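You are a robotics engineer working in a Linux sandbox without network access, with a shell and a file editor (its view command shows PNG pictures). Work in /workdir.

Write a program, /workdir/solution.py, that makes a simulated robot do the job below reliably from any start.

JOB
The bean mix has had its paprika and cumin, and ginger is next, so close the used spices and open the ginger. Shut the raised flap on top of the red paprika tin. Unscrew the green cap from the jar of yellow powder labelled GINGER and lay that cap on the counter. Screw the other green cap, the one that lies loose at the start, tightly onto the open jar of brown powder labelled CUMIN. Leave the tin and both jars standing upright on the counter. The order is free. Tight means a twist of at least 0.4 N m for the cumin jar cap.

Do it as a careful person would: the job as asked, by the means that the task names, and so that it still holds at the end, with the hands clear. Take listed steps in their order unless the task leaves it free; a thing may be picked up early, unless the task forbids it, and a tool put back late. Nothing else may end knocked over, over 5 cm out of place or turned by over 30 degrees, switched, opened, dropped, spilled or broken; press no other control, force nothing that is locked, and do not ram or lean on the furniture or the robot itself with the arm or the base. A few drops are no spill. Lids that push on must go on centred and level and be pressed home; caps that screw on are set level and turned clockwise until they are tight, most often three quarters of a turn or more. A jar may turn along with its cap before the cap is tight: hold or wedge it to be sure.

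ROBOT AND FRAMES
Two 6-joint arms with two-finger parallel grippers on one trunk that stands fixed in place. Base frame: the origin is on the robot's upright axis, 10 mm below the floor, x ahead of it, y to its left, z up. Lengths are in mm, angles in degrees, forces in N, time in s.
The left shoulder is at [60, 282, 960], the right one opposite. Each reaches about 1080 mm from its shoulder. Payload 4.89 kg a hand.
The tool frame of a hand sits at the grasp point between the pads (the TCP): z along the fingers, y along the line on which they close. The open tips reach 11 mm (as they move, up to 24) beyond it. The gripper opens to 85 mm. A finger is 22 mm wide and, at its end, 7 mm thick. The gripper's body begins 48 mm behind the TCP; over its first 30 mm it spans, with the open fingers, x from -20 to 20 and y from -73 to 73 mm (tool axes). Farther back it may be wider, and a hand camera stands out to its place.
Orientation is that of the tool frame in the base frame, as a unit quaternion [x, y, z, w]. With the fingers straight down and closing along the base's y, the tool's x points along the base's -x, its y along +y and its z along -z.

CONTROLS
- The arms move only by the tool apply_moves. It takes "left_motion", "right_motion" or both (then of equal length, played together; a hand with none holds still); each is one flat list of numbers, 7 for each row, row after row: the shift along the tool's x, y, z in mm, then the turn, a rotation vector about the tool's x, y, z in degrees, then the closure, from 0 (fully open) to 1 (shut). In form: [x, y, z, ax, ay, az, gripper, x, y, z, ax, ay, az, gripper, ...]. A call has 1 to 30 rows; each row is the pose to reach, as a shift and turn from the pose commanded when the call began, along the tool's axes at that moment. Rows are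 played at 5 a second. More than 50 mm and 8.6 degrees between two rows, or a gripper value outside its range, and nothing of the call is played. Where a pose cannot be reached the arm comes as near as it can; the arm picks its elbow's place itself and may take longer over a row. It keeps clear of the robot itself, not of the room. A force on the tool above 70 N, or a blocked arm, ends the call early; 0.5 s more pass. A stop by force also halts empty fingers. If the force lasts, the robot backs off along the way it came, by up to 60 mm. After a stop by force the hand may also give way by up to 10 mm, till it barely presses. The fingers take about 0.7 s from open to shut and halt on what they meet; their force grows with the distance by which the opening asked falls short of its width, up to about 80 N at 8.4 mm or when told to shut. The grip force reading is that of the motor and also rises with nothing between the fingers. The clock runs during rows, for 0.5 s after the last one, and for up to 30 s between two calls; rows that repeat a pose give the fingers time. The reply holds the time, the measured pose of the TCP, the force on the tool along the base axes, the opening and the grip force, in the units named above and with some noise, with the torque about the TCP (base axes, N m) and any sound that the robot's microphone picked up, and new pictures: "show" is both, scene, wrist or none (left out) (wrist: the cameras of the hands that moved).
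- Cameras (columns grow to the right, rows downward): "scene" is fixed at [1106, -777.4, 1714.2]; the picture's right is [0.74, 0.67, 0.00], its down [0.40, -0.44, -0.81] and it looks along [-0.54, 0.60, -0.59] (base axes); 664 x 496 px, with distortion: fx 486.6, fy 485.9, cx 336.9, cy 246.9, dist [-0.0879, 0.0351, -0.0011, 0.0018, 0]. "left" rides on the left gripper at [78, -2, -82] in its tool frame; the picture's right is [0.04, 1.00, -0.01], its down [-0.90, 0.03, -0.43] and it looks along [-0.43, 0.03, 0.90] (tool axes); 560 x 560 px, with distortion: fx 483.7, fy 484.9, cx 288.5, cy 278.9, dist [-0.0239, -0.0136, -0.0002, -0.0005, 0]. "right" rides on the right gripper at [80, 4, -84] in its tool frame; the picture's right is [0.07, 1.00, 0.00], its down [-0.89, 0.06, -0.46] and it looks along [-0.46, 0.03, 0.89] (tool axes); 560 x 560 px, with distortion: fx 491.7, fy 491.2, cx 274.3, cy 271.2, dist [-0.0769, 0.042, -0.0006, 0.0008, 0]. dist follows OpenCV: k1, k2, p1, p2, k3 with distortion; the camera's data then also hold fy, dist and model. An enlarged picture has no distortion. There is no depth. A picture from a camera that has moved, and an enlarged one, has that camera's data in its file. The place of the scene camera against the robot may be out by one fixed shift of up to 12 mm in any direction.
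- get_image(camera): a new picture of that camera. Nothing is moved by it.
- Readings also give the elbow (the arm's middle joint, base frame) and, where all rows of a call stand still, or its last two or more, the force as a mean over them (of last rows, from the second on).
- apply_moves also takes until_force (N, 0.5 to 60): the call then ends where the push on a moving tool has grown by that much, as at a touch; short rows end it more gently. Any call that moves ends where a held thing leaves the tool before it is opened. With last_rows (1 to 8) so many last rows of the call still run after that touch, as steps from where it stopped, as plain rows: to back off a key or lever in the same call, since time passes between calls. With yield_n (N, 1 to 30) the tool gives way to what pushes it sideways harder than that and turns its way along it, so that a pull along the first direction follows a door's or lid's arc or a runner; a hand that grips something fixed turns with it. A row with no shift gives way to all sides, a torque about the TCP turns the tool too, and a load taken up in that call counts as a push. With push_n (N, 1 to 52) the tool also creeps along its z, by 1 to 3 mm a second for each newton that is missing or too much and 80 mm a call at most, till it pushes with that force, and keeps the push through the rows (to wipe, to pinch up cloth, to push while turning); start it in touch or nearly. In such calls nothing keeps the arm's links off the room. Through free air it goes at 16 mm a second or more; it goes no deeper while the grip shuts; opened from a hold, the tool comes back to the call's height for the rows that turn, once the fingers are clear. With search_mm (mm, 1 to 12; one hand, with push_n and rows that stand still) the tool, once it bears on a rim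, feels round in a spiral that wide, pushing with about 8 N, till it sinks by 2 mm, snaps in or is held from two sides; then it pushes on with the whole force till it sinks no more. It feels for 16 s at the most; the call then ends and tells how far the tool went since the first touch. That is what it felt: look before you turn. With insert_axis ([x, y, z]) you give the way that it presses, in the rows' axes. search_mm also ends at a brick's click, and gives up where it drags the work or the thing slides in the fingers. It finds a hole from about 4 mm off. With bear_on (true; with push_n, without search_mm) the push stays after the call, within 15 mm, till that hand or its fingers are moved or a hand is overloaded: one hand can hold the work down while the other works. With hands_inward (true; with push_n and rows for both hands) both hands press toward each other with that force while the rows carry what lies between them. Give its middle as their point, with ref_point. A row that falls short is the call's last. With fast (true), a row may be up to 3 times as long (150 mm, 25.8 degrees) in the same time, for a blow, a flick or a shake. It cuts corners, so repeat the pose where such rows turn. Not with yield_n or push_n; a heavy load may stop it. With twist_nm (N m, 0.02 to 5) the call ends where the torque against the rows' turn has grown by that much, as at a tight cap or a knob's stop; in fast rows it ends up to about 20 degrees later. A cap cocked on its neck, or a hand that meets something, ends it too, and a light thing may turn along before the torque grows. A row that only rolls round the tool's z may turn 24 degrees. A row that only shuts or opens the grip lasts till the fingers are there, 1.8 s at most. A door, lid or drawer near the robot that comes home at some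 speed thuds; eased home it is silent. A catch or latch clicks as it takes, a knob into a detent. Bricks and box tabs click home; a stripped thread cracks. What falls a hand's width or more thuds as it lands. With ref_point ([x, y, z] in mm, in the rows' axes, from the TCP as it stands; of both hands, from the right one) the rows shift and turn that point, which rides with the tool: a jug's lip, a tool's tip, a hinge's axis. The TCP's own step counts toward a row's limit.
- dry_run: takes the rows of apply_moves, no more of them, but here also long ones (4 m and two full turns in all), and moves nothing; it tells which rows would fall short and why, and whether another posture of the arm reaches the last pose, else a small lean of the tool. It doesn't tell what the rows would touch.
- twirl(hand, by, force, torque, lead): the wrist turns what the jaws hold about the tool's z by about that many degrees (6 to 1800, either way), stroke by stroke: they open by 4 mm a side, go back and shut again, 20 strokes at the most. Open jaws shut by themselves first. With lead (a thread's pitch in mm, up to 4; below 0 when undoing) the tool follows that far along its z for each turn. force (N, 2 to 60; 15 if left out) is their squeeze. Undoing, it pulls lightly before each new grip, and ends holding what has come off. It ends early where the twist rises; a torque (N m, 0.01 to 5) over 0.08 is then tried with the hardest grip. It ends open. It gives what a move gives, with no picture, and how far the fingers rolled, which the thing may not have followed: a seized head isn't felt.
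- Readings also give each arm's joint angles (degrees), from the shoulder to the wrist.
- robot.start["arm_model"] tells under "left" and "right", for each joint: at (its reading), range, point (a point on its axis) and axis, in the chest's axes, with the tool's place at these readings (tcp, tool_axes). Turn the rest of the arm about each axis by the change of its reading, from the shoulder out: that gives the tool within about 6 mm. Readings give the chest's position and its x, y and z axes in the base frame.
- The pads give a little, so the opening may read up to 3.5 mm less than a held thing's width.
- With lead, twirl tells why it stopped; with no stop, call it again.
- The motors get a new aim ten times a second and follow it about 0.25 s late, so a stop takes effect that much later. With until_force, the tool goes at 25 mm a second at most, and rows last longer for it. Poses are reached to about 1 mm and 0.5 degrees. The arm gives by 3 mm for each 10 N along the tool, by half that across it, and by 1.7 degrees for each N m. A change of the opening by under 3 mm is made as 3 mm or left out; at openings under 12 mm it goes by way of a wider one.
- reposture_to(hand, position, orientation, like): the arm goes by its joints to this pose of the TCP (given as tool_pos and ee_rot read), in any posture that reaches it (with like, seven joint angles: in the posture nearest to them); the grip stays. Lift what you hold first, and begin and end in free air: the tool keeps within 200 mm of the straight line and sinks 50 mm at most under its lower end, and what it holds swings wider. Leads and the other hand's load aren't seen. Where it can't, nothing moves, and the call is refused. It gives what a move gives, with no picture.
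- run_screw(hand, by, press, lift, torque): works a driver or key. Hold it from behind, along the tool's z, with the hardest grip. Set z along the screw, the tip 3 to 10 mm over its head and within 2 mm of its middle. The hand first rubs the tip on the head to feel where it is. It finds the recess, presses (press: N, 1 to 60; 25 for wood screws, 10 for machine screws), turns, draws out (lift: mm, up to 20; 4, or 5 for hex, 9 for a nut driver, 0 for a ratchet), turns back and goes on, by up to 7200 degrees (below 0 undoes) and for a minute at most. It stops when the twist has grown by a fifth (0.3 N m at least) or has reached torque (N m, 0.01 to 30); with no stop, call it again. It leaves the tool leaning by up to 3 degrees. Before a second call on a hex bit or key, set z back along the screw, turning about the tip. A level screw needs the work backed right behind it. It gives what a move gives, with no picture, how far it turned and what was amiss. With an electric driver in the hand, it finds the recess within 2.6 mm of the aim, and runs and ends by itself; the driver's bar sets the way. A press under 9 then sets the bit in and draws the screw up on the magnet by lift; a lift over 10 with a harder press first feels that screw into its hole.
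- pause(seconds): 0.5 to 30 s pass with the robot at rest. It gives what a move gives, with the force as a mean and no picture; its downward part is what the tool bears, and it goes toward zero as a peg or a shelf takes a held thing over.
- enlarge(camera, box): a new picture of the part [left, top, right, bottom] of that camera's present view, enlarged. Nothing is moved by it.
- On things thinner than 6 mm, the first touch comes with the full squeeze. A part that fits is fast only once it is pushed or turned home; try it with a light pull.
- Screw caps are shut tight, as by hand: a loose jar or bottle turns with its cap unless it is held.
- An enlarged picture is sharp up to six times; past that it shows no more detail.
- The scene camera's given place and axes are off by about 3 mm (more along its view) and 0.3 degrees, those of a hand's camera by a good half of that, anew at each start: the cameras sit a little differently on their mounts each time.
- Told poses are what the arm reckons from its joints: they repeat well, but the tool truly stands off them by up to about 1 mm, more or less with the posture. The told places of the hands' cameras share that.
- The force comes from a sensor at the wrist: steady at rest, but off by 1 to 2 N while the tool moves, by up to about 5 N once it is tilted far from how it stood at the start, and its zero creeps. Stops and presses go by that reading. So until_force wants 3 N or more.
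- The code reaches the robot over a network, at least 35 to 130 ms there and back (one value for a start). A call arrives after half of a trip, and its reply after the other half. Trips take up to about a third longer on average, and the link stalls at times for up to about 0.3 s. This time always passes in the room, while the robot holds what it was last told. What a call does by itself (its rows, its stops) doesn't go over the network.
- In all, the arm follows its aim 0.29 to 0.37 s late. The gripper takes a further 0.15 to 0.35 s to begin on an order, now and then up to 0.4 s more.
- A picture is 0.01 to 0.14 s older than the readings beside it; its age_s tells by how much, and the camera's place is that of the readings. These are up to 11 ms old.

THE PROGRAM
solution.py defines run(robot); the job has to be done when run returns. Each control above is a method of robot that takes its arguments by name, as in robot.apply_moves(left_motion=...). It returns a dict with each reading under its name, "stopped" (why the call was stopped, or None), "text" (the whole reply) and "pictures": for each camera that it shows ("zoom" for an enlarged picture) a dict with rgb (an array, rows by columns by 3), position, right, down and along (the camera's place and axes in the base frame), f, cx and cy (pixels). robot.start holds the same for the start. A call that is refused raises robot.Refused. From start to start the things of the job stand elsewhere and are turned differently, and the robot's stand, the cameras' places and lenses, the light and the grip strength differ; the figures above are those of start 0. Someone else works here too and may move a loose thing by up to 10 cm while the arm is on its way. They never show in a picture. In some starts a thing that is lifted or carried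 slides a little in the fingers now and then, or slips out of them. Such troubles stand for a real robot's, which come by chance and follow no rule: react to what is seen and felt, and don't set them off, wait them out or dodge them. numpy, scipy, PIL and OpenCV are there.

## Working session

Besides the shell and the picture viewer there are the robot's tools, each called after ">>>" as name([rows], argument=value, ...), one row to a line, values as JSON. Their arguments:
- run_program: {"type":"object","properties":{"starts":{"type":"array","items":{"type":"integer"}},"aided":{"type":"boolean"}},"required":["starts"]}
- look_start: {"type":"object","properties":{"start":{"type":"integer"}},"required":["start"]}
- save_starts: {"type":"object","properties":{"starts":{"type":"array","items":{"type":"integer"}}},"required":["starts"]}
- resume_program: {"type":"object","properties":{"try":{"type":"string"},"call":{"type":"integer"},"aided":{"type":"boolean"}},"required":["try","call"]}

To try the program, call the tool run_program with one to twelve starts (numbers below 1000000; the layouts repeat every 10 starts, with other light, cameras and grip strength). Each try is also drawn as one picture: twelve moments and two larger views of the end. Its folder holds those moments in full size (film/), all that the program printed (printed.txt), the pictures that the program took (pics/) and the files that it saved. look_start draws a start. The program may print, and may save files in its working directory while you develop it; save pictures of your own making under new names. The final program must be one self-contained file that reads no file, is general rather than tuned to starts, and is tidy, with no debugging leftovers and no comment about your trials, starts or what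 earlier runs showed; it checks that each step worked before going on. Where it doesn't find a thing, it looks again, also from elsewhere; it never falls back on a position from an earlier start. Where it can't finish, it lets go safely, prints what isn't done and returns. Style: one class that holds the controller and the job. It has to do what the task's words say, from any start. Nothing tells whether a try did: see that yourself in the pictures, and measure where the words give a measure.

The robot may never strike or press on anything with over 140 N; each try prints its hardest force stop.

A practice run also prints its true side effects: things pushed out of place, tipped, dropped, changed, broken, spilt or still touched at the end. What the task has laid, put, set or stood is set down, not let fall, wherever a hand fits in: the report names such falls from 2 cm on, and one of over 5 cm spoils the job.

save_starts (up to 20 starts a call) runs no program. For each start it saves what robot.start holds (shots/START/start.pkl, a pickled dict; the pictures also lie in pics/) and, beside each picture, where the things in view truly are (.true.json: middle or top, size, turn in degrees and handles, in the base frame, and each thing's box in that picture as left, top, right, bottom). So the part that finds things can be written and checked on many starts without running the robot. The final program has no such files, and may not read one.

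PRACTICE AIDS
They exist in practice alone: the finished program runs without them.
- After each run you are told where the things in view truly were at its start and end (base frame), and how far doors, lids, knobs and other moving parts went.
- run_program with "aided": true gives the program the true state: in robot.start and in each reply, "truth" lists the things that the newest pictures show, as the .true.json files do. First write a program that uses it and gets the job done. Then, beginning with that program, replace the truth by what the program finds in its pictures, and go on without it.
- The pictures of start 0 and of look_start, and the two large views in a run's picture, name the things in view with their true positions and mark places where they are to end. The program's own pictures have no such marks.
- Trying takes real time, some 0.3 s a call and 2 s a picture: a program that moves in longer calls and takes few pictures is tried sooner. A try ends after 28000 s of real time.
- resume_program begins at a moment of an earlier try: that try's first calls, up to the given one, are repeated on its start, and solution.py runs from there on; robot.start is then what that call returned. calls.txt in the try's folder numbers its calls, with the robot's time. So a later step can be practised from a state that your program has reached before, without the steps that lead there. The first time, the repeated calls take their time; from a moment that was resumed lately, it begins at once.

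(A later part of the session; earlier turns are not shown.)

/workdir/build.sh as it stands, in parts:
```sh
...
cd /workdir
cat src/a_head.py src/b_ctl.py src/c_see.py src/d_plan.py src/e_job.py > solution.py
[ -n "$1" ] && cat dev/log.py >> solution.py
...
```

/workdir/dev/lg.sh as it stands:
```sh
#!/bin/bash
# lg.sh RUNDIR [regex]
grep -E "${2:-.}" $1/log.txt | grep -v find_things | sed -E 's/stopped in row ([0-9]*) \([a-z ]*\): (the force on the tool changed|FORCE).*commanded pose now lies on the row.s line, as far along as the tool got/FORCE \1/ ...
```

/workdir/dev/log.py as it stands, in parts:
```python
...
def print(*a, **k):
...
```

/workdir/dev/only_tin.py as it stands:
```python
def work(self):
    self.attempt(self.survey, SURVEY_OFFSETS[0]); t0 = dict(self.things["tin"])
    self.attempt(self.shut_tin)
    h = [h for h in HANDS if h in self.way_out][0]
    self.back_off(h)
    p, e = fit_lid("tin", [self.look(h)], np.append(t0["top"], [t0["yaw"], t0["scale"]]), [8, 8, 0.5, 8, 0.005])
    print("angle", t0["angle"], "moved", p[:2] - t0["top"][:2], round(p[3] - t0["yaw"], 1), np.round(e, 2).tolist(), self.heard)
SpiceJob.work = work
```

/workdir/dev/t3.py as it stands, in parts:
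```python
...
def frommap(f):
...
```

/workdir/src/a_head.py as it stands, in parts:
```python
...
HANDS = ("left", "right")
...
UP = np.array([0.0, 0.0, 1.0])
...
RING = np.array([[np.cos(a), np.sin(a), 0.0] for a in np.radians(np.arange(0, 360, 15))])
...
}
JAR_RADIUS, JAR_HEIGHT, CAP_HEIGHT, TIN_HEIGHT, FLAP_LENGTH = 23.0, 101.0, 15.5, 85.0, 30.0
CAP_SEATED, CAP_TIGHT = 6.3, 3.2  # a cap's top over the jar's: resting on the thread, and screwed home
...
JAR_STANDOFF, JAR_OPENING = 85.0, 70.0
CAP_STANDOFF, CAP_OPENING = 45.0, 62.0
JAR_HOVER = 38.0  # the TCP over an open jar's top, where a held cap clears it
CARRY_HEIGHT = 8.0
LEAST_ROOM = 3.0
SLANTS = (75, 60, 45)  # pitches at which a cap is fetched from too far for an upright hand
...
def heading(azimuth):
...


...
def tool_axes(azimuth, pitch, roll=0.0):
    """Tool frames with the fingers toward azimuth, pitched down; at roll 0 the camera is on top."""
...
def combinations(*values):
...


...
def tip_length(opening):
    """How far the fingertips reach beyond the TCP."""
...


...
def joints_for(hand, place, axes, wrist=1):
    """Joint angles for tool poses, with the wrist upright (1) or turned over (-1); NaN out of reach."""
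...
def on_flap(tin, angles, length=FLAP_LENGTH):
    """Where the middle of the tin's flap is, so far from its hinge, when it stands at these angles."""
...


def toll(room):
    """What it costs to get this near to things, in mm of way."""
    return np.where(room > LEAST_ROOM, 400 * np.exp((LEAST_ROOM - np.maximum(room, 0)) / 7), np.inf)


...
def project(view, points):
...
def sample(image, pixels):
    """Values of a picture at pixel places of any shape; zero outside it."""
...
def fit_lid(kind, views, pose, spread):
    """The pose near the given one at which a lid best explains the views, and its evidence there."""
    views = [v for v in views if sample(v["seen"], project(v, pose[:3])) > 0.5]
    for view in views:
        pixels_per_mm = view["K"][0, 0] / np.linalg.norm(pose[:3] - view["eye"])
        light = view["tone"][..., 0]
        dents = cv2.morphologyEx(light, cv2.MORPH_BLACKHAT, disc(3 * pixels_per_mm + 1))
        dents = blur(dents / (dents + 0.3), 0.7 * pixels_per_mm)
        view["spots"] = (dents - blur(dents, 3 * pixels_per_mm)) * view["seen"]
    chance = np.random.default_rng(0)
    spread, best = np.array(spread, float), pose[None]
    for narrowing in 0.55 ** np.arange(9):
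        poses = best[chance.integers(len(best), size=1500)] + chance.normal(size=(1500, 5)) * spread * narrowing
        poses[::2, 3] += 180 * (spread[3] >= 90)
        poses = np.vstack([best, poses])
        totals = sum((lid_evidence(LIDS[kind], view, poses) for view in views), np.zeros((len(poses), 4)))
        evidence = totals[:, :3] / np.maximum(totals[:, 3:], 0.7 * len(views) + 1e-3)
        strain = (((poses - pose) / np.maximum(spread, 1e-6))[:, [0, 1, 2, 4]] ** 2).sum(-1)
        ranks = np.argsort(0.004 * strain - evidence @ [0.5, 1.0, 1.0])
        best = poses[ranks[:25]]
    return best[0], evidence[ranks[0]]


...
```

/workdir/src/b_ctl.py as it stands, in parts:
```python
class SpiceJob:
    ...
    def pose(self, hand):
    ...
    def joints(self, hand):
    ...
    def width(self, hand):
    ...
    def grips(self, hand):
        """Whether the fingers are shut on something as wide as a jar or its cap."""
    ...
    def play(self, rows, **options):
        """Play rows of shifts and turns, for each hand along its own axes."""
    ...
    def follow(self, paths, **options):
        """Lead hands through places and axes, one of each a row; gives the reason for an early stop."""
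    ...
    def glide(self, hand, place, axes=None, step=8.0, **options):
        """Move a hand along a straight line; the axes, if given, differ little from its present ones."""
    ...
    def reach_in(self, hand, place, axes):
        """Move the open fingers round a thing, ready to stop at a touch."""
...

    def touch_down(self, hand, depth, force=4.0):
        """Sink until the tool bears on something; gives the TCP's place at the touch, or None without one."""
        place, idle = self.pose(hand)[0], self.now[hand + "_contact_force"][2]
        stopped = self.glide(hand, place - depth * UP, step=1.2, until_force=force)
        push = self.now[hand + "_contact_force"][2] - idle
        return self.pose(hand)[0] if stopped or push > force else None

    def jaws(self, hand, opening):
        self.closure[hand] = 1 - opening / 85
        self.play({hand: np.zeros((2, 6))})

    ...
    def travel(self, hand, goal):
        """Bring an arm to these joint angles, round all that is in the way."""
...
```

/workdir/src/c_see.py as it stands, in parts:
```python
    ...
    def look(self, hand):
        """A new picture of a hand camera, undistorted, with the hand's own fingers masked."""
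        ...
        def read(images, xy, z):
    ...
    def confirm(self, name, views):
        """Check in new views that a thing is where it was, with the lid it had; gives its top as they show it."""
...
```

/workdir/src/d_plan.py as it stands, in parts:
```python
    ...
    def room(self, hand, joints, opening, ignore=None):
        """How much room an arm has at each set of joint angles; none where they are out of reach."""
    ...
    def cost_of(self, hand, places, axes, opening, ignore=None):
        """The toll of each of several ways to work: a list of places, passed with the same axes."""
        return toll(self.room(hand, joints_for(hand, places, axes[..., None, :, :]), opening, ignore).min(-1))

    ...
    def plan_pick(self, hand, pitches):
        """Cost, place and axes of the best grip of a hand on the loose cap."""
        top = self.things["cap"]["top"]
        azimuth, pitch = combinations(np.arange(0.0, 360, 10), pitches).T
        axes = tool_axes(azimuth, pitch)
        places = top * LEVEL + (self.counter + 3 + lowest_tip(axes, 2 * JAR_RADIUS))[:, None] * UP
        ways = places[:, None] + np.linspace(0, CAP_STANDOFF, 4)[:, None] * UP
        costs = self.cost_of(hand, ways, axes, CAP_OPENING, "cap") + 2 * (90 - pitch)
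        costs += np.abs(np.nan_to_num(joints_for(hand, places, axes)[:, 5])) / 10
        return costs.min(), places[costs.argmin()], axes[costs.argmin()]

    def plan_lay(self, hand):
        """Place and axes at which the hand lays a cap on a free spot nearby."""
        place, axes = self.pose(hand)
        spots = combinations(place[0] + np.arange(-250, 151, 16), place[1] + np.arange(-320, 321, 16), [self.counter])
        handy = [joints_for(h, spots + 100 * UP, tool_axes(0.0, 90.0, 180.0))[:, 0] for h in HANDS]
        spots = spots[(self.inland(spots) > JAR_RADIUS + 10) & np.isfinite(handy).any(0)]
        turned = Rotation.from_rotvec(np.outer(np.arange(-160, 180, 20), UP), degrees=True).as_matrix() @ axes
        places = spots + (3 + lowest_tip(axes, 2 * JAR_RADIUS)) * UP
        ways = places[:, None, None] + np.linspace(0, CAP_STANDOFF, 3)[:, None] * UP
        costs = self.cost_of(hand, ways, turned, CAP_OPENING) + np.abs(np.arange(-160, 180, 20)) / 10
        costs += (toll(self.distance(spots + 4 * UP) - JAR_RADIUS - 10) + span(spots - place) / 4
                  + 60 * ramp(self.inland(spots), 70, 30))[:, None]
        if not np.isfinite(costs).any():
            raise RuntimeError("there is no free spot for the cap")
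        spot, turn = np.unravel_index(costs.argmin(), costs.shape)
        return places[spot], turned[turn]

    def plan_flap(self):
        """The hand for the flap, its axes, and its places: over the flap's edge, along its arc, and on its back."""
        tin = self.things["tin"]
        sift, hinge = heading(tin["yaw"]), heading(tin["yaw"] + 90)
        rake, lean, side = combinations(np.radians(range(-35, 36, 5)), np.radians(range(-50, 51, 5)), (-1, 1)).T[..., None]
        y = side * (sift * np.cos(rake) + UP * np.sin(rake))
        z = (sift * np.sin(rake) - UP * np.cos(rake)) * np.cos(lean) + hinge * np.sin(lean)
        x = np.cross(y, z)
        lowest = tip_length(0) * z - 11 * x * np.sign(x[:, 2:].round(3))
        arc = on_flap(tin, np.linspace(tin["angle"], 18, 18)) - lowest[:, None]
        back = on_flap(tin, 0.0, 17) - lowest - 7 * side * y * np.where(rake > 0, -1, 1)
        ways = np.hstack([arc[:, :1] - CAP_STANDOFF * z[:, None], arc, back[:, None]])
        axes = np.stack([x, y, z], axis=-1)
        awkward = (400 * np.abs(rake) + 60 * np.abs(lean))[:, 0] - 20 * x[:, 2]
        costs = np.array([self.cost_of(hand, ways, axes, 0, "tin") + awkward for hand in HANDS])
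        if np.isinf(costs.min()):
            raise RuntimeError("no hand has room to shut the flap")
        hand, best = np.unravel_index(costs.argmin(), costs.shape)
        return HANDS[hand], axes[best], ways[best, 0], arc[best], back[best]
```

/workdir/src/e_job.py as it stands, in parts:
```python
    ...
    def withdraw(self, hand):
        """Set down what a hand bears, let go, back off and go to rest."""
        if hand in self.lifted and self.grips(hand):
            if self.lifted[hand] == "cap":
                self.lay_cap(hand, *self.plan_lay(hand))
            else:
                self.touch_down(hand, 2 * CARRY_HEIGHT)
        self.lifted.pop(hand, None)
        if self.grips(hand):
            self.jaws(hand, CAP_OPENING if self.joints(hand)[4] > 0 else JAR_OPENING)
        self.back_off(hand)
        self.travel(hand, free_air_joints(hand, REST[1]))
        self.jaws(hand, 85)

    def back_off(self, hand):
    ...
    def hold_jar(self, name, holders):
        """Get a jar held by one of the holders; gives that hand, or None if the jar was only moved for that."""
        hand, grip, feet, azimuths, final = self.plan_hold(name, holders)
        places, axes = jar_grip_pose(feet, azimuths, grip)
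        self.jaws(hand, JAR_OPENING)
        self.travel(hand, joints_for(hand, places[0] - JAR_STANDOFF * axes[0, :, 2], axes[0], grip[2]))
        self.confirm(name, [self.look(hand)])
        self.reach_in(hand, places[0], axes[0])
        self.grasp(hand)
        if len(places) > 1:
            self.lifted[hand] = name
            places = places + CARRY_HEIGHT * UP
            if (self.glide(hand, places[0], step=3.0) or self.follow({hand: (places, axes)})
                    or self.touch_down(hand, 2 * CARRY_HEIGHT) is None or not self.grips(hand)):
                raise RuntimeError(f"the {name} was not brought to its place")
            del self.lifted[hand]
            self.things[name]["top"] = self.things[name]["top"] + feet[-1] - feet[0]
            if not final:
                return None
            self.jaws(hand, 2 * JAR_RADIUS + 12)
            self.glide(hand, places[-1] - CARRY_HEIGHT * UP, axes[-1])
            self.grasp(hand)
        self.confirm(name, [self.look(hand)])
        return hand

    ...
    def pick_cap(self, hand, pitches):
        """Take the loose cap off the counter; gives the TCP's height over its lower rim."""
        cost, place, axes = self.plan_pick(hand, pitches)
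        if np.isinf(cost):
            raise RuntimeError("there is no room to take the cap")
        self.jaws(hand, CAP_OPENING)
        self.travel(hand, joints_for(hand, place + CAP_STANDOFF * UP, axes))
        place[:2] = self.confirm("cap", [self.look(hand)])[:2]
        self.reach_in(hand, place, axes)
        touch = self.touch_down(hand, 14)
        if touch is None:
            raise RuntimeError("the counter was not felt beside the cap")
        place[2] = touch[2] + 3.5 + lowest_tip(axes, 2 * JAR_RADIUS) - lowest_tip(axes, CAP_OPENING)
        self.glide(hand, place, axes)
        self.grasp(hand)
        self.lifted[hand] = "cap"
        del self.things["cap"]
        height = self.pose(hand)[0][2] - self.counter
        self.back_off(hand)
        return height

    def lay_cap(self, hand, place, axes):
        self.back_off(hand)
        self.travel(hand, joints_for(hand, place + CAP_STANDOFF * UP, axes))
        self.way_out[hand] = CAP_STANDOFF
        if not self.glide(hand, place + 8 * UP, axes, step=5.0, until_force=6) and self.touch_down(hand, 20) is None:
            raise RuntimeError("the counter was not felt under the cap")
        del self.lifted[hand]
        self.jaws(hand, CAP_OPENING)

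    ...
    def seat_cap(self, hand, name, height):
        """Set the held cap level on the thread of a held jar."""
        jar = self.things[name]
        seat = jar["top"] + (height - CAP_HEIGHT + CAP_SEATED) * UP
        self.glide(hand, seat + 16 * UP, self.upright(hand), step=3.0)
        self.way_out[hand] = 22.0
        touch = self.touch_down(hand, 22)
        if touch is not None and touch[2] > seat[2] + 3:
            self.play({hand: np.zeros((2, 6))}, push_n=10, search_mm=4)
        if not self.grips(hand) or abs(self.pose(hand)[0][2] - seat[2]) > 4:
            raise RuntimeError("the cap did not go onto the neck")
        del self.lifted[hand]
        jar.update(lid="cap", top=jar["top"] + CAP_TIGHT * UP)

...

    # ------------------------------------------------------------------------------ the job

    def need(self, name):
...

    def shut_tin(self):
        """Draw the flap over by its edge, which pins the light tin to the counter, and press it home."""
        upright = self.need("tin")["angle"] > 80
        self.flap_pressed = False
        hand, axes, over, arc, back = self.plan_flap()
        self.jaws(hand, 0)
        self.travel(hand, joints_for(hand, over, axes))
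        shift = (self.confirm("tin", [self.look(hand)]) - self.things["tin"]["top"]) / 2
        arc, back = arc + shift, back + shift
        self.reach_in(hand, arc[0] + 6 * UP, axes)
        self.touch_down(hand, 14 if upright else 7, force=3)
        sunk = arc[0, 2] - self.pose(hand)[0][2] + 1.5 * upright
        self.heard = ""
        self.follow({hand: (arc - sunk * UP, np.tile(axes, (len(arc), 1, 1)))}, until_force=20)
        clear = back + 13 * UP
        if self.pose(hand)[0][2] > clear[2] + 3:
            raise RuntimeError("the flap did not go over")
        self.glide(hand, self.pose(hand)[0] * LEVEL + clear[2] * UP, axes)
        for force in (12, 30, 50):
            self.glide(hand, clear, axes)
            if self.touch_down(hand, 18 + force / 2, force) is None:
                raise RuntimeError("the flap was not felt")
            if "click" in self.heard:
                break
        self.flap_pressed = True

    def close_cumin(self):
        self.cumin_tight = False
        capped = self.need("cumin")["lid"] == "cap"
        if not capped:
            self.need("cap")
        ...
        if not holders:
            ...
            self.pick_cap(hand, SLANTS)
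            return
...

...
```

View /workdir/dev/z.png

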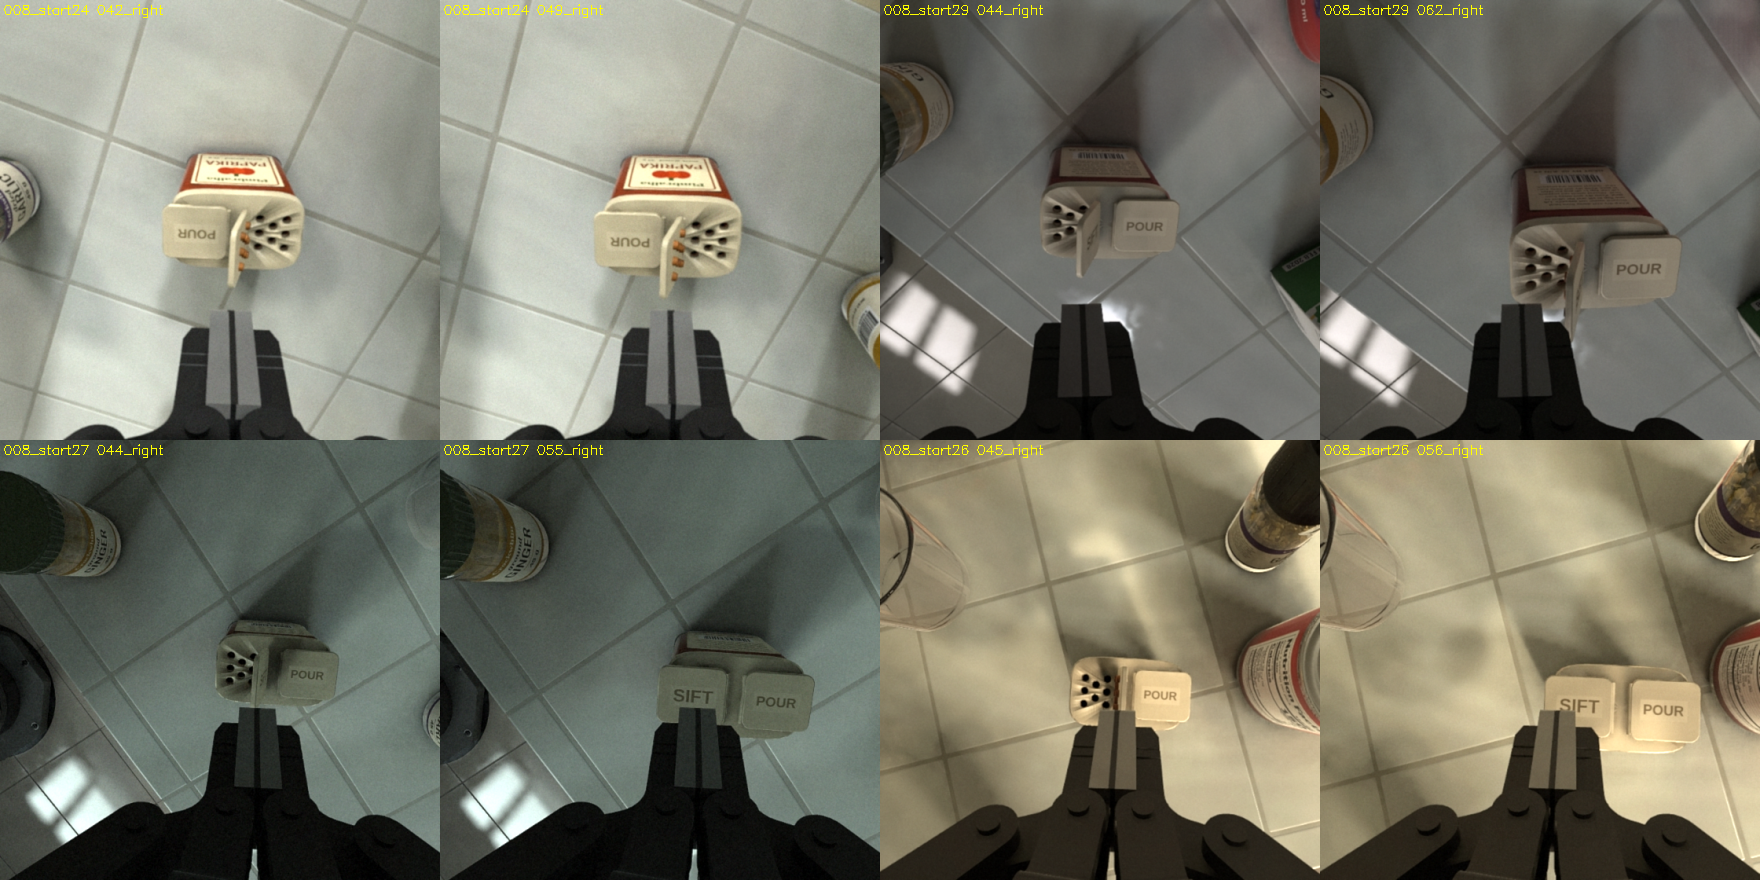

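```bash
cd /workdir
python - <<'EOF'
s=open('src/a_head.py').read()
s=s.replace("15.5, 85.0, 30.0","15.5, 85.0, 29.0")
s=s.replace('''def toll(room):''','''def swung(tin, angles):
    """The rotations about the flap's hinge that take it from upright to these angles."""
    turns = np.multiply.outer(90 - np.ravel(angles), heading(tin["yaw"] + 90))
    return Rotation.from_rotvec(turns, degrees=True).as_matrix().reshape(np.shape(angles) + (3, 3))


def toll(room):''')
s=s.replace('''    views = [v for v in views if sample(v["seen"], project(v, pose[:3])) > 0.5]
''','''    views = [v for v in views if sample(v["seen"], project(v, pose[:3] + JAR_RADIUS * RING)).mean() > 0.35]
''')
s=s.replace("CAP_STANDOFF, CAP_OPENING = 45.0, 62.0\n","CAP_STANDOFF, CAP_OPENING = 45.0, 62.0\nFLAP_STANDOFF = 55.0\nFLAP_LEANING = 70.0  # from this angle on, a push from above folds the flap and leaves the tin in place\n")
open('src/a_head.py','w').write(s)

s=open('src/b_ctl.py').read()
a=s.index('    def touch_down(');b=s.index('    def jaws(')
s=s[:a]+'''    def touch_down(self, hand, depth, force=4.0):
        """Sink slowly, by that depth at most, until the tool bears on something; tells whether it does."""
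        down = np.append(-UP @ self.pose(hand)[1], np.zeros(3))
        rows = np.outer(np.linspace(0, depth, min(int(depth / 1.2), 30) + 1)[1:], down)
        return bool(self.play({hand: rows}, until_force=force))

'''+s[b:]
open('src/b_ctl.py','w').write(s)

s=open('src/d_plan.py').read()
s=s.replace('''        """The toll of each of several ways to work: a list of places, passed with the same axes."""
        return toll(self.room(hand, joints_for(hand, places, axes[..., None, :, :]), opening, ignore).min(-1))''','''        """The toll of each of several rows of poses."""
        return toll(self.room(hand, joints_for(hand, places, axes), opening, ignore).min(-1))''')
s=s.replace('self.cost_of(hand, ways, axes, CAP_OPENING, "cap")','self.cost_of(hand, ways, axes[:, None], CAP_OPENING, "cap")').replace("self.cost_of(hand, ways, turned, CAP_OPENING)","self.cost_of(hand, ways, turned[:, None], CAP_OPENING)")
s=s[:s.index('    def plan_flap(')]+'''    def best_at_tin(self, places, axes, opening, awkward):
        """The hand and the number of the best of several rows of poses at the tin, with the way in and out."""
        ends = places[:, [0, -1]] - FLAP_STANDOFF * axes[:, [0, -1]][..., 2]
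        ways = np.hstack([places, ends]), np.hstack([axes, axes[:, [0, -1]]])
        costs = np.array([self.cost_of(hand, *ways, opening, "tin") + awkward for hand in HANDS])
        if np.isinf(costs.min()):
            raise RuntimeError("no hand has room at the flap")
        hand, best = np.unravel_index(costs.argmin(), costs.shape)
        return HANDS[hand], best

    def plan_fold(self):
        """Hand, opening, places and axes to pinch the flap, by its faces or its sides, and turn it; and its last angle."""
        tin = self.things["tin"]
        across, pitch, roll, last = combinations((90, 0), range(35, 146, 5), (0, 180), FLAP_LEANING - np.array([0, 6, 12])).T
        angles = np.linspace(tin["angle"], last, 12, axis=1)
        axes = swung(tin, angles) @ tool_axes(tin["yaw"] + across, pitch, roll)[:, None]
        places = on_flap(tin, angles, FLAP_LENGTH - 6) - (tip_length(0) - 7) * axes[..., 2]
        hand, best = self.best_at_tin(places, axes, 46, np.abs(pitch - 90) - across + 3 * last - 20 * axes[:, 0, 2, 0])
        return hand, 24 if across[best] else 46, places[best], axes[best], last[best]

    def plan_press(self):
        """Hand, places and axes to lead the leaning flap down by its edge; the last place is on the shut flap's back."""
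        tin = self.things["tin"]
        rake, pitch, roll = combinations(range(-35, 36, 5), range(40, 141, 5), (0, 180)).T
        turns = swung(tin, 90 + rake)
        axes, onward = turns @ tool_axes(tin["yaw"] + 90, pitch, roll), turns @ heading(tin["yaw"])
        lowest = tip_length(0) * axes[..., 2] - 11 * axes[..., 0] * np.sign(axes[:, 2:, 0].round(3))
        arc = on_flap(tin, np.linspace(tin["angle"], 18, 12)) - (lowest + 3 * onward)[:, None]
        back = on_flap(tin, 0.0, 17) - lowest - 7 * onward * np.where(rake > 0, -1, 1)[:, None]
        places = np.hstack([arc, back[:, None]])
        axes = np.repeat(axes[:, None], places.shape[1], axis=1)
        hand, best = self.best_at_tin(places, axes, 0, 7 * np.abs(rake) + np.abs(pitch - 90) - 20 * axes[:, 0, 2, 0])
        return hand, places[best], axes[best]
'''
open('src/d_plan.py','w').write(s)

s=open('src/e_job.py').read()
a=s.index('    def shut_tin(');b=s.index('    def close_cumin(')
s=s[:a]+'''    def shut_tin(self):
        self.flap_pressed = False
        if self.need("tin")["angle"] > FLAP_LEANING:
            self.fold_flap()
        self.press_flap()
        self.flap_pressed = True

'''+s[b:]
s=s.replace('''    # ------------------------------------------------------------------------------ the job
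''','''    def fold_flap(self):
        """Pinch the upright flap and turn it about its hinge; a push would only slide the light tin away."""
        hand, opening, places, axes, angle = self.plan_fold()
        self.jaws(hand, opening)
        self.travel(hand, joints_for(hand, places[0] - FLAP_STANDOFF * axes[0, :, 2], axes[0]))
        places = places + (self.confirm("tin", [self.look(hand)]) - self.things["tin"]["top"]) / 2
        self.reach_in(hand, places[0], axes[0])
        self.jaws(hand, 0)
        if self.follow({hand: (places, axes)}, until_force=20):
            raise RuntimeError("the flap did not turn")
        self.things["tin"]["angle"] = angle
        self.jaws(hand, self.width(hand) + 12)
        self.back_off(hand)

    def press_flap(self):
        """Lead the leaning flap down with the fingertips and press it home."""
        hand, places, axes = self.plan_press()
        self.jaws(hand, 0)
        self.travel(hand, joints_for(hand, places[0] - FLAP_STANDOFF * axes[0, :, 2], axes[0]))
        places = places + (self.confirm("tin", [self.look(hand)]) - self.things["tin"]["top"]) * [1, 1, 0.5]
        self.reach_in(hand, places[0] + 5 * UP, axes[0])
        self.heard = ""
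        if self.follow({hand: (places[:-1], axes[:-1])}, until_force=15) and "click" not in self.heard:
            raise RuntimeError("the flap did not go down")
        self.glide(hand, places[-2] + 4 * UP, axes[0])
        for force in (15, 35):
            self.glide(hand, places[-1] + 13 * UP, axes[0])
            if not self.touch_down(hand, 18 + force / 2, force):
                raise RuntimeError("the flap was not felt")
            if "click" in self.heard:
                break

    # ------------------------------------------------------------------------------ the job
''')
s=s.replace("self.touch_down(hand, 2 * CARRY_HEIGHT) is None","not self.touch_down(hand, 2 * CARRY_HEIGHT)")
s=s.replace('''        touch = self.touch_down(hand, 14)
        if touch is None:''','''        if not self.touch_down(hand, 14):''').replace("place[2] = touch[2] + 3.5","place[2] = self.pose(hand)[0][2] + 3.5")
s=s.replace("and self.touch_down(hand, 20) is None:","and not self.touch_down(hand, 20):")
s=s.replace('''        touch = self.touch_down(hand, 22)
        if touch is not None and touch[2] > seat[2] + 3:''','''        if self.touch_down(hand, 22) and self.pose(hand)[0][2] > seat[2] + 3:''')
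s=s.replace('''        if self.grips(hand):
            self.jaws(hand, CAP_OPENING if self.joints(hand)[4] > 0 else JAR_OPENING)
''','''        if self.closure[hand] == 1 and self.width(hand) > 0.5:
            self.jaws(hand, self.width(hand) + 16)
''')
open('src/e_job.py','w').write(s)
EOF
cat > dev/t6.py <<'EOF'
import sys; sys.path.insert(0,'dev')
from t3 import *
j=frommap('runs/006_start25/map.pkl'); j.gaps[:]=200; j.things={'tin':j.things['tin']}; t=j.things['tin']; t.update(open=True)
for x in (850,900,940,980,1020,1060):
    row=''
    for yaw in range(0,360,15):
        t.update(top=np.array([x,-200,988.]),yaw=float(yaw),angle=105.)
        try: r=j.plan_fold(); c='F' if r[1]==24 else 's'
        except RuntimeError: c='.'
        t['angle']=65.
        try: j.plan_press(); c+='p'
        except RuntimeError: c+='.'
        row+=c+' '
    print(x,round(np.hypot(x-60,220)),row)
for f in sorted(glob.glob('runs/006_start2*/map.pkl')):
    j=frommap(f);j.things['tin'].update(open=True,angle=104.)
    h,o,P,A,l=j.plan_fold();print(f[9:16],o,l,np.degrees(np.arcsin(-A[[0,-1],2,2])),j.room(h,joints_for(h,P,A),o,'tin').min().round())
EOF
python dev/t6.py; ./build.sh dev dev/only_tin.py
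```

```text
850 820 sp Fp Fp Fp Fp Fp Fp Fp Fp Fp Fp Fp Fp Fp Fp Fp Fp Fp Fp Fp Fp Fp Fp Fp 
900 868 sp sp sp Fp Fp Fp Fp Fp Fp Fp Fp Fp sp sp Fp Fp Fp Fp Fp Fp Fp Fp Fp Fp 
940 907 sp sp sp Fp Fp Fp Fp Fp Fp Fp Fp Fp sp sp sp Fp Fp Fp Fp Fp Fp Fp Fp sp 
980 946 sp sp sp sp Fp Fp Fp Fp Fp Fp Fp sp sp sp sp Fp Fp Fp Fp Fp Fp Fp Fp sp 
1020 985 sp sp sp sp .p Fp Fp Fp Fp Fp Fp sp sp sp sp sp Fp Fp Fp Fp Fp Fp .p sp 
1060 1024 .. .. .. .p .p .p Fp Fp Fp Fp .p .p sp sp sp .p .p Fp Fp Fp Fp .p .p .p 
start20 24 58.0 [48.  40.5] 113.0
start21 24 58.0 [65.8 52.8] 61.0
start22 24 58.0 [61.6 50.2] 30.0
start23 24 58.0 [57.2 47.3] 46.0
start24 24 58.0 [75.2 57.7] 46.0
start25 24 58.0 [61.6 50.2] 74.0
start26 24 58.0 [48.  40.5] 30.0
start27 24 58.0 [61.6 50.2] 42.0
start28 24 64.0 [57.2 51.1] 15.0
start29 24 58.0 [69.6 55. ] 35.0
1230 solution.py
```

>>> run_program(starts=[24,20,29,26])

```text
start 24: the program ran to its end; ended at 90 s after 51 calls; force stops 0; side effects: none; picture: runs/009_start24/film.png
truly, at the start (base frame, mm): paprika tin sift flap middle [857.0, -271.0, 1010.0], turned to 102.5 degrees (shut 0.0, open 105.0); ginger jar middle [897.0, -87.0, 960.0], turned -91.0 degrees; cumin jar middle [807.0, 99.0, 960.0], turned 4.0 degrees
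truly, at the end (base frame, mm): paprika tin sift flap middle [853.0, -255.0, 996.0], turned to -0.0 degrees (shut 0.0, open 105.0); ginger jar middle [897.0, -87.0, 960.0], turned -91.0 degrees; cumin jar middle [807.0, 99.0, 960.0], turned 4.0 degrees; paprika tin pour flap middle [862.0, -292.0, 996.0], turned to -0.0 degrees (shut 0.0, open 105.0); paprika tin middle [857.0, -274.0, 952.0], turned -77.0 degrees; garlic grinder collar middle [901.0, -415.0, 1015.0], turned to 0.0 degrees (shut 0.0, open 360.0); garlic grinder middle [901.0, -415.0, 970.0], turned -152.0 degrees; top drawer middle [978.0, -139.0, 787.0], slid to 0.0 (shut 0.0, open 475.0); glass mixing bowl middle [1162.0, -148.0, 961.0], turned -73.0 degrees; cumin jar cap middle [875.0, 147.0, 917.0], turned -97.0 degrees
truly, parts that move: paprika tin sift flap turns from 0 (shut) to 105 (open) degrees: 102.5 at the start, -0 to 104.2 on the way, -0 at the end; paprika tin pour flap turns from 0 (shut) to 105 (open) degrees: -0 at the start, -0 to -0 on the way, -0 at the end; garlic grinder collar turns from 0 (shut) to 360 (open) degrees: 0 at the start, 0 to 0 on the way, 0 at the end; top drawer slides from 0 (shut) to 475 (open) mm: 0 at the start, 0 to 0 on the way, 0 at the end; second drawer slides from 0 (shut) to 475 (open) mm: 0 at the start, 0 to 0 on the way, 0 at the end
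angle 104.0 moved [-0.1 -1.9] -0.5 [0.91, 0.55, 0.01] heard: click

start 20: the program ran to its end; ended at 88 s after 51 calls; force stops 0; side effects: none; picture: runs/009_start20/film.png
truly, at the start (base frame, mm): paprika tin sift flap middle [861.0, -205.0, 1010.0], turned to 101.7 degrees (shut 0.0, open 105.0); ginger jar middle [749.0, 74.0, 960.0], turned -167.0 degrees; cumin jar middle [902.0, 216.0, 960.0], turned 154.0 degrees; ginger jar cap middle [749.0, 74.0, 1006.0], turned -167.0 degrees; cumin jar cap middle [802.0, 234.0, 917.0], turned -89.0 degrees
truly, at the end (base frame, mm): paprika tin sift flap middle [870.0, -193.0, 996.0], turned to -0.0 degrees (shut 0.0, open 105.0); ginger jar middle [749.0, 74.0, 960.0], turned -167.0 degrees; cumin jar middle [902.0, 216.0, 960.0], turned 154.0 degrees; paprika tin pour flap middle [846.0, -222.0, 996.0], turned to -0.0 degrees (shut 0.0, open 105.0); paprika tin middle [858.0, -208.0, 952.0], turned -129.0 degrees; ginger jar cap middle [749.0, 74.0, 1006.0], turned -167.0 degrees; glass mixing bowl middle [1146.0, -2.0, 961.0], turned -114.0 degrees
truly, parts that move: paprika tin sift flap turns from 0 (shut) to 105 (open) degrees: 101.7 at the start, -0 to 103.9 on the way, -0 at the end; paprika tin pour flap turns from 0 (shut) to 105 (open) degrees: -0 at the start, -0 to -0 on the way, -0 at the end; garlic grinder collar turns from 0 (shut) to 360 (open) degrees: -0 at the start, -0 to -0 on the way, -0 at the end
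angle 104.0 moved [-2.2 -3.3] -1.4 [0.87, 0.56, -0.05] heard: click

start 29: the program ran to its end; ended at 89 s after 52 calls; force stops 0; side effects: none; picture: runs/009_start29/film.png
truly, at the start (base frame, mm): paprika tin sift flap middle [857.0, -269.0, 1002.0], turned to 72.3 degrees (shut 0.0, open 105.0); ginger jar middle [821.0, -165.0, 952.0], turned 125.0 degrees; cumin jar middle [899.0, -78.0, 952.0], turned 37.0 degrees; ginger jar cap middle [821.0, -165.0, 998.0], turned 125.0 degrees; paprika tin pour flap middle [875.0, -289.0, 988.0], turned to -0.0 degrees (shut 0.0, open 105.0); paprika tin middle [862.0, -275.0, 944.0], turned -48.0 degrees
truly, at the end (base frame, mm): paprika tin sift flap middle [851.0, -264.0, 988.0], turned to -0.0 degrees (shut 0.0, open 105.0); ginger jar middle [821.0, -165.0, 952.0], turned 125.0 degrees; cumin jar middle [899.0, -78.0, 952.0], turned 37.0 degrees; paprika tin pour flap middle [877.0, -291.0, 988.0], turned to -0.0 degrees (shut 0.0, open 105.0); paprika tin middle [864.0, -277.0, 944.0], turned -47.0 degrees; ginger jar cap middle [821.0, -165.0, 998.0], turned 125.0 degrees; dish soap middle [1030.0, -298.0, 1014.0], turned -119.0 degrees; pasta box middle [945.0, -460.0, 996.0], turned 165.0 degrees; garlic grinder collar middle [1077.0, -399.0, 1007.0], turned to -0.0 degrees (shut 0.0, open 360.0); garlic grinder middle [1077.0, -399.0, 962.0], turned -162.0 degrees; glass mixing bowl middle [1201.0, -80.0, 953.0], turned -83.0 degrees; cumin jar cap middle [869.0, 151.0, 909.0], turned -94.0 degrees
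truly, parts that move: paprika tin sift flap turns from 0 (shut) to 105 (open) degrees: 72.3 at the start, -0 to 74 on the way, -0 at the end; paprika tin pour flap turns from 0 (shut) to 105 (open) degrees: -0 at the start, -0 to -0 on the way, -0 at the end; garlic grinder collar turns from 0 (shut) to 360 (open) degrees: -0 at the start, -0 to -0 on the way, -0 at the end
angle 74.0 moved [ 2.  -1.7] -0.9 [0.92, 0.51, 0.01] heard: click

start 26: the program ran to its end; ended at 85 s after 52 calls; force stops 0; side effects: none; picture: runs/009_start26/film.png
truly, at the start (base frame, mm): paprika tin sift flap middle [924.0, -123.0, 994.0], turned to 96.3 degrees (shut 0.0, open 105.0); ginger jar middle [796.0, -29.0, 943.0], turned 79.0 degrees; cumin jar middle [914.0, 119.0, 943.0], turned -148.0 degrees; ginger jar cap middle [796.0, -29.0, 989.0], turned 79.0 degrees; paprika tin pour flap middle [919.0, -143.0, 979.0], turned to -0.0 degrees (shut 0.0, open 105.0); can of kidney beans middle [914.0, -244.0, 948.0], turned -54.0 degrees
truly, at the end (base frame, mm): paprika tin sift flap middle [927.0, -108.0, 979.0], turned to -0.0 degrees (shut 0.0, open 105.0); ginger jar middle [796.0, -29.0, 943.0], turned 79.0 degrees; cumin jar middle [914.0, 119.0, 943.0], turned -148.0 degrees; paprika tin pour flap middle [919.0, -145.0, 979.0], turned to -0.0 degrees (shut 0.0, open 105.0); paprika tin middle [923.0, -126.0, 935.0], turned -101.0 degrees; ginger jar cap middle [796.0, -29.0, 989.0], turned 79.0 degrees; can of kidney beans middle [914.0, -244.0, 948.0], turned -54.0 degrees; garlic grinder collar middle [1017.0, -242.0, 998.0], turned to -0.0 degrees (shut 0.0, open 360.0); garlic grinder middle [1017.0, -242.0, 954.0], turned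 -63.0 degrees; tumbler middle [1033.0, 16.0, 939.0], turned 65.0 degrees; glass mixing bowl middle [1233.0, 6.0, 944.0], turned -95.0 degrees; fragrant rice box middle [987.0, 267.0, 978.0], turned 110.0 degrees; cumin jar cap middle [845.0, 298.0, 901.0], turned -86.0 degrees; black pepper grinder collar middle [1271.0, -352.0, 998.0], turned to 0.0 degrees (shut 0.0, open 360.0); black pepper grinder middle [1271.0, -352.0, 954.0], turned -87.0 degrees
truly, parts that move: paprika tin sift flap turns from 0 (shut) to 105 (open) degrees: 96.3 at the start, -0 to 96.3 on the way, -0 at the end; paprika tin pour flap turns from 0 (shut) to 105 (open) degrees: -0 at the start, -0 to -0 on the way, -0 at the end; garlic grinder collar turns from 0 (shut) to 360 (open) degrees: -0 at the start, -0 to -0 on the way, -0 at the end; black pepper grinder collar turns from 0 (shut) to 360 (open) degrees: 0 at the start, 0 to 0 on the way, 0 at the end
angle 96.0 moved [-2.  -1.5] 2.0 [0.99, 0.4, 0.0] heard: click
```

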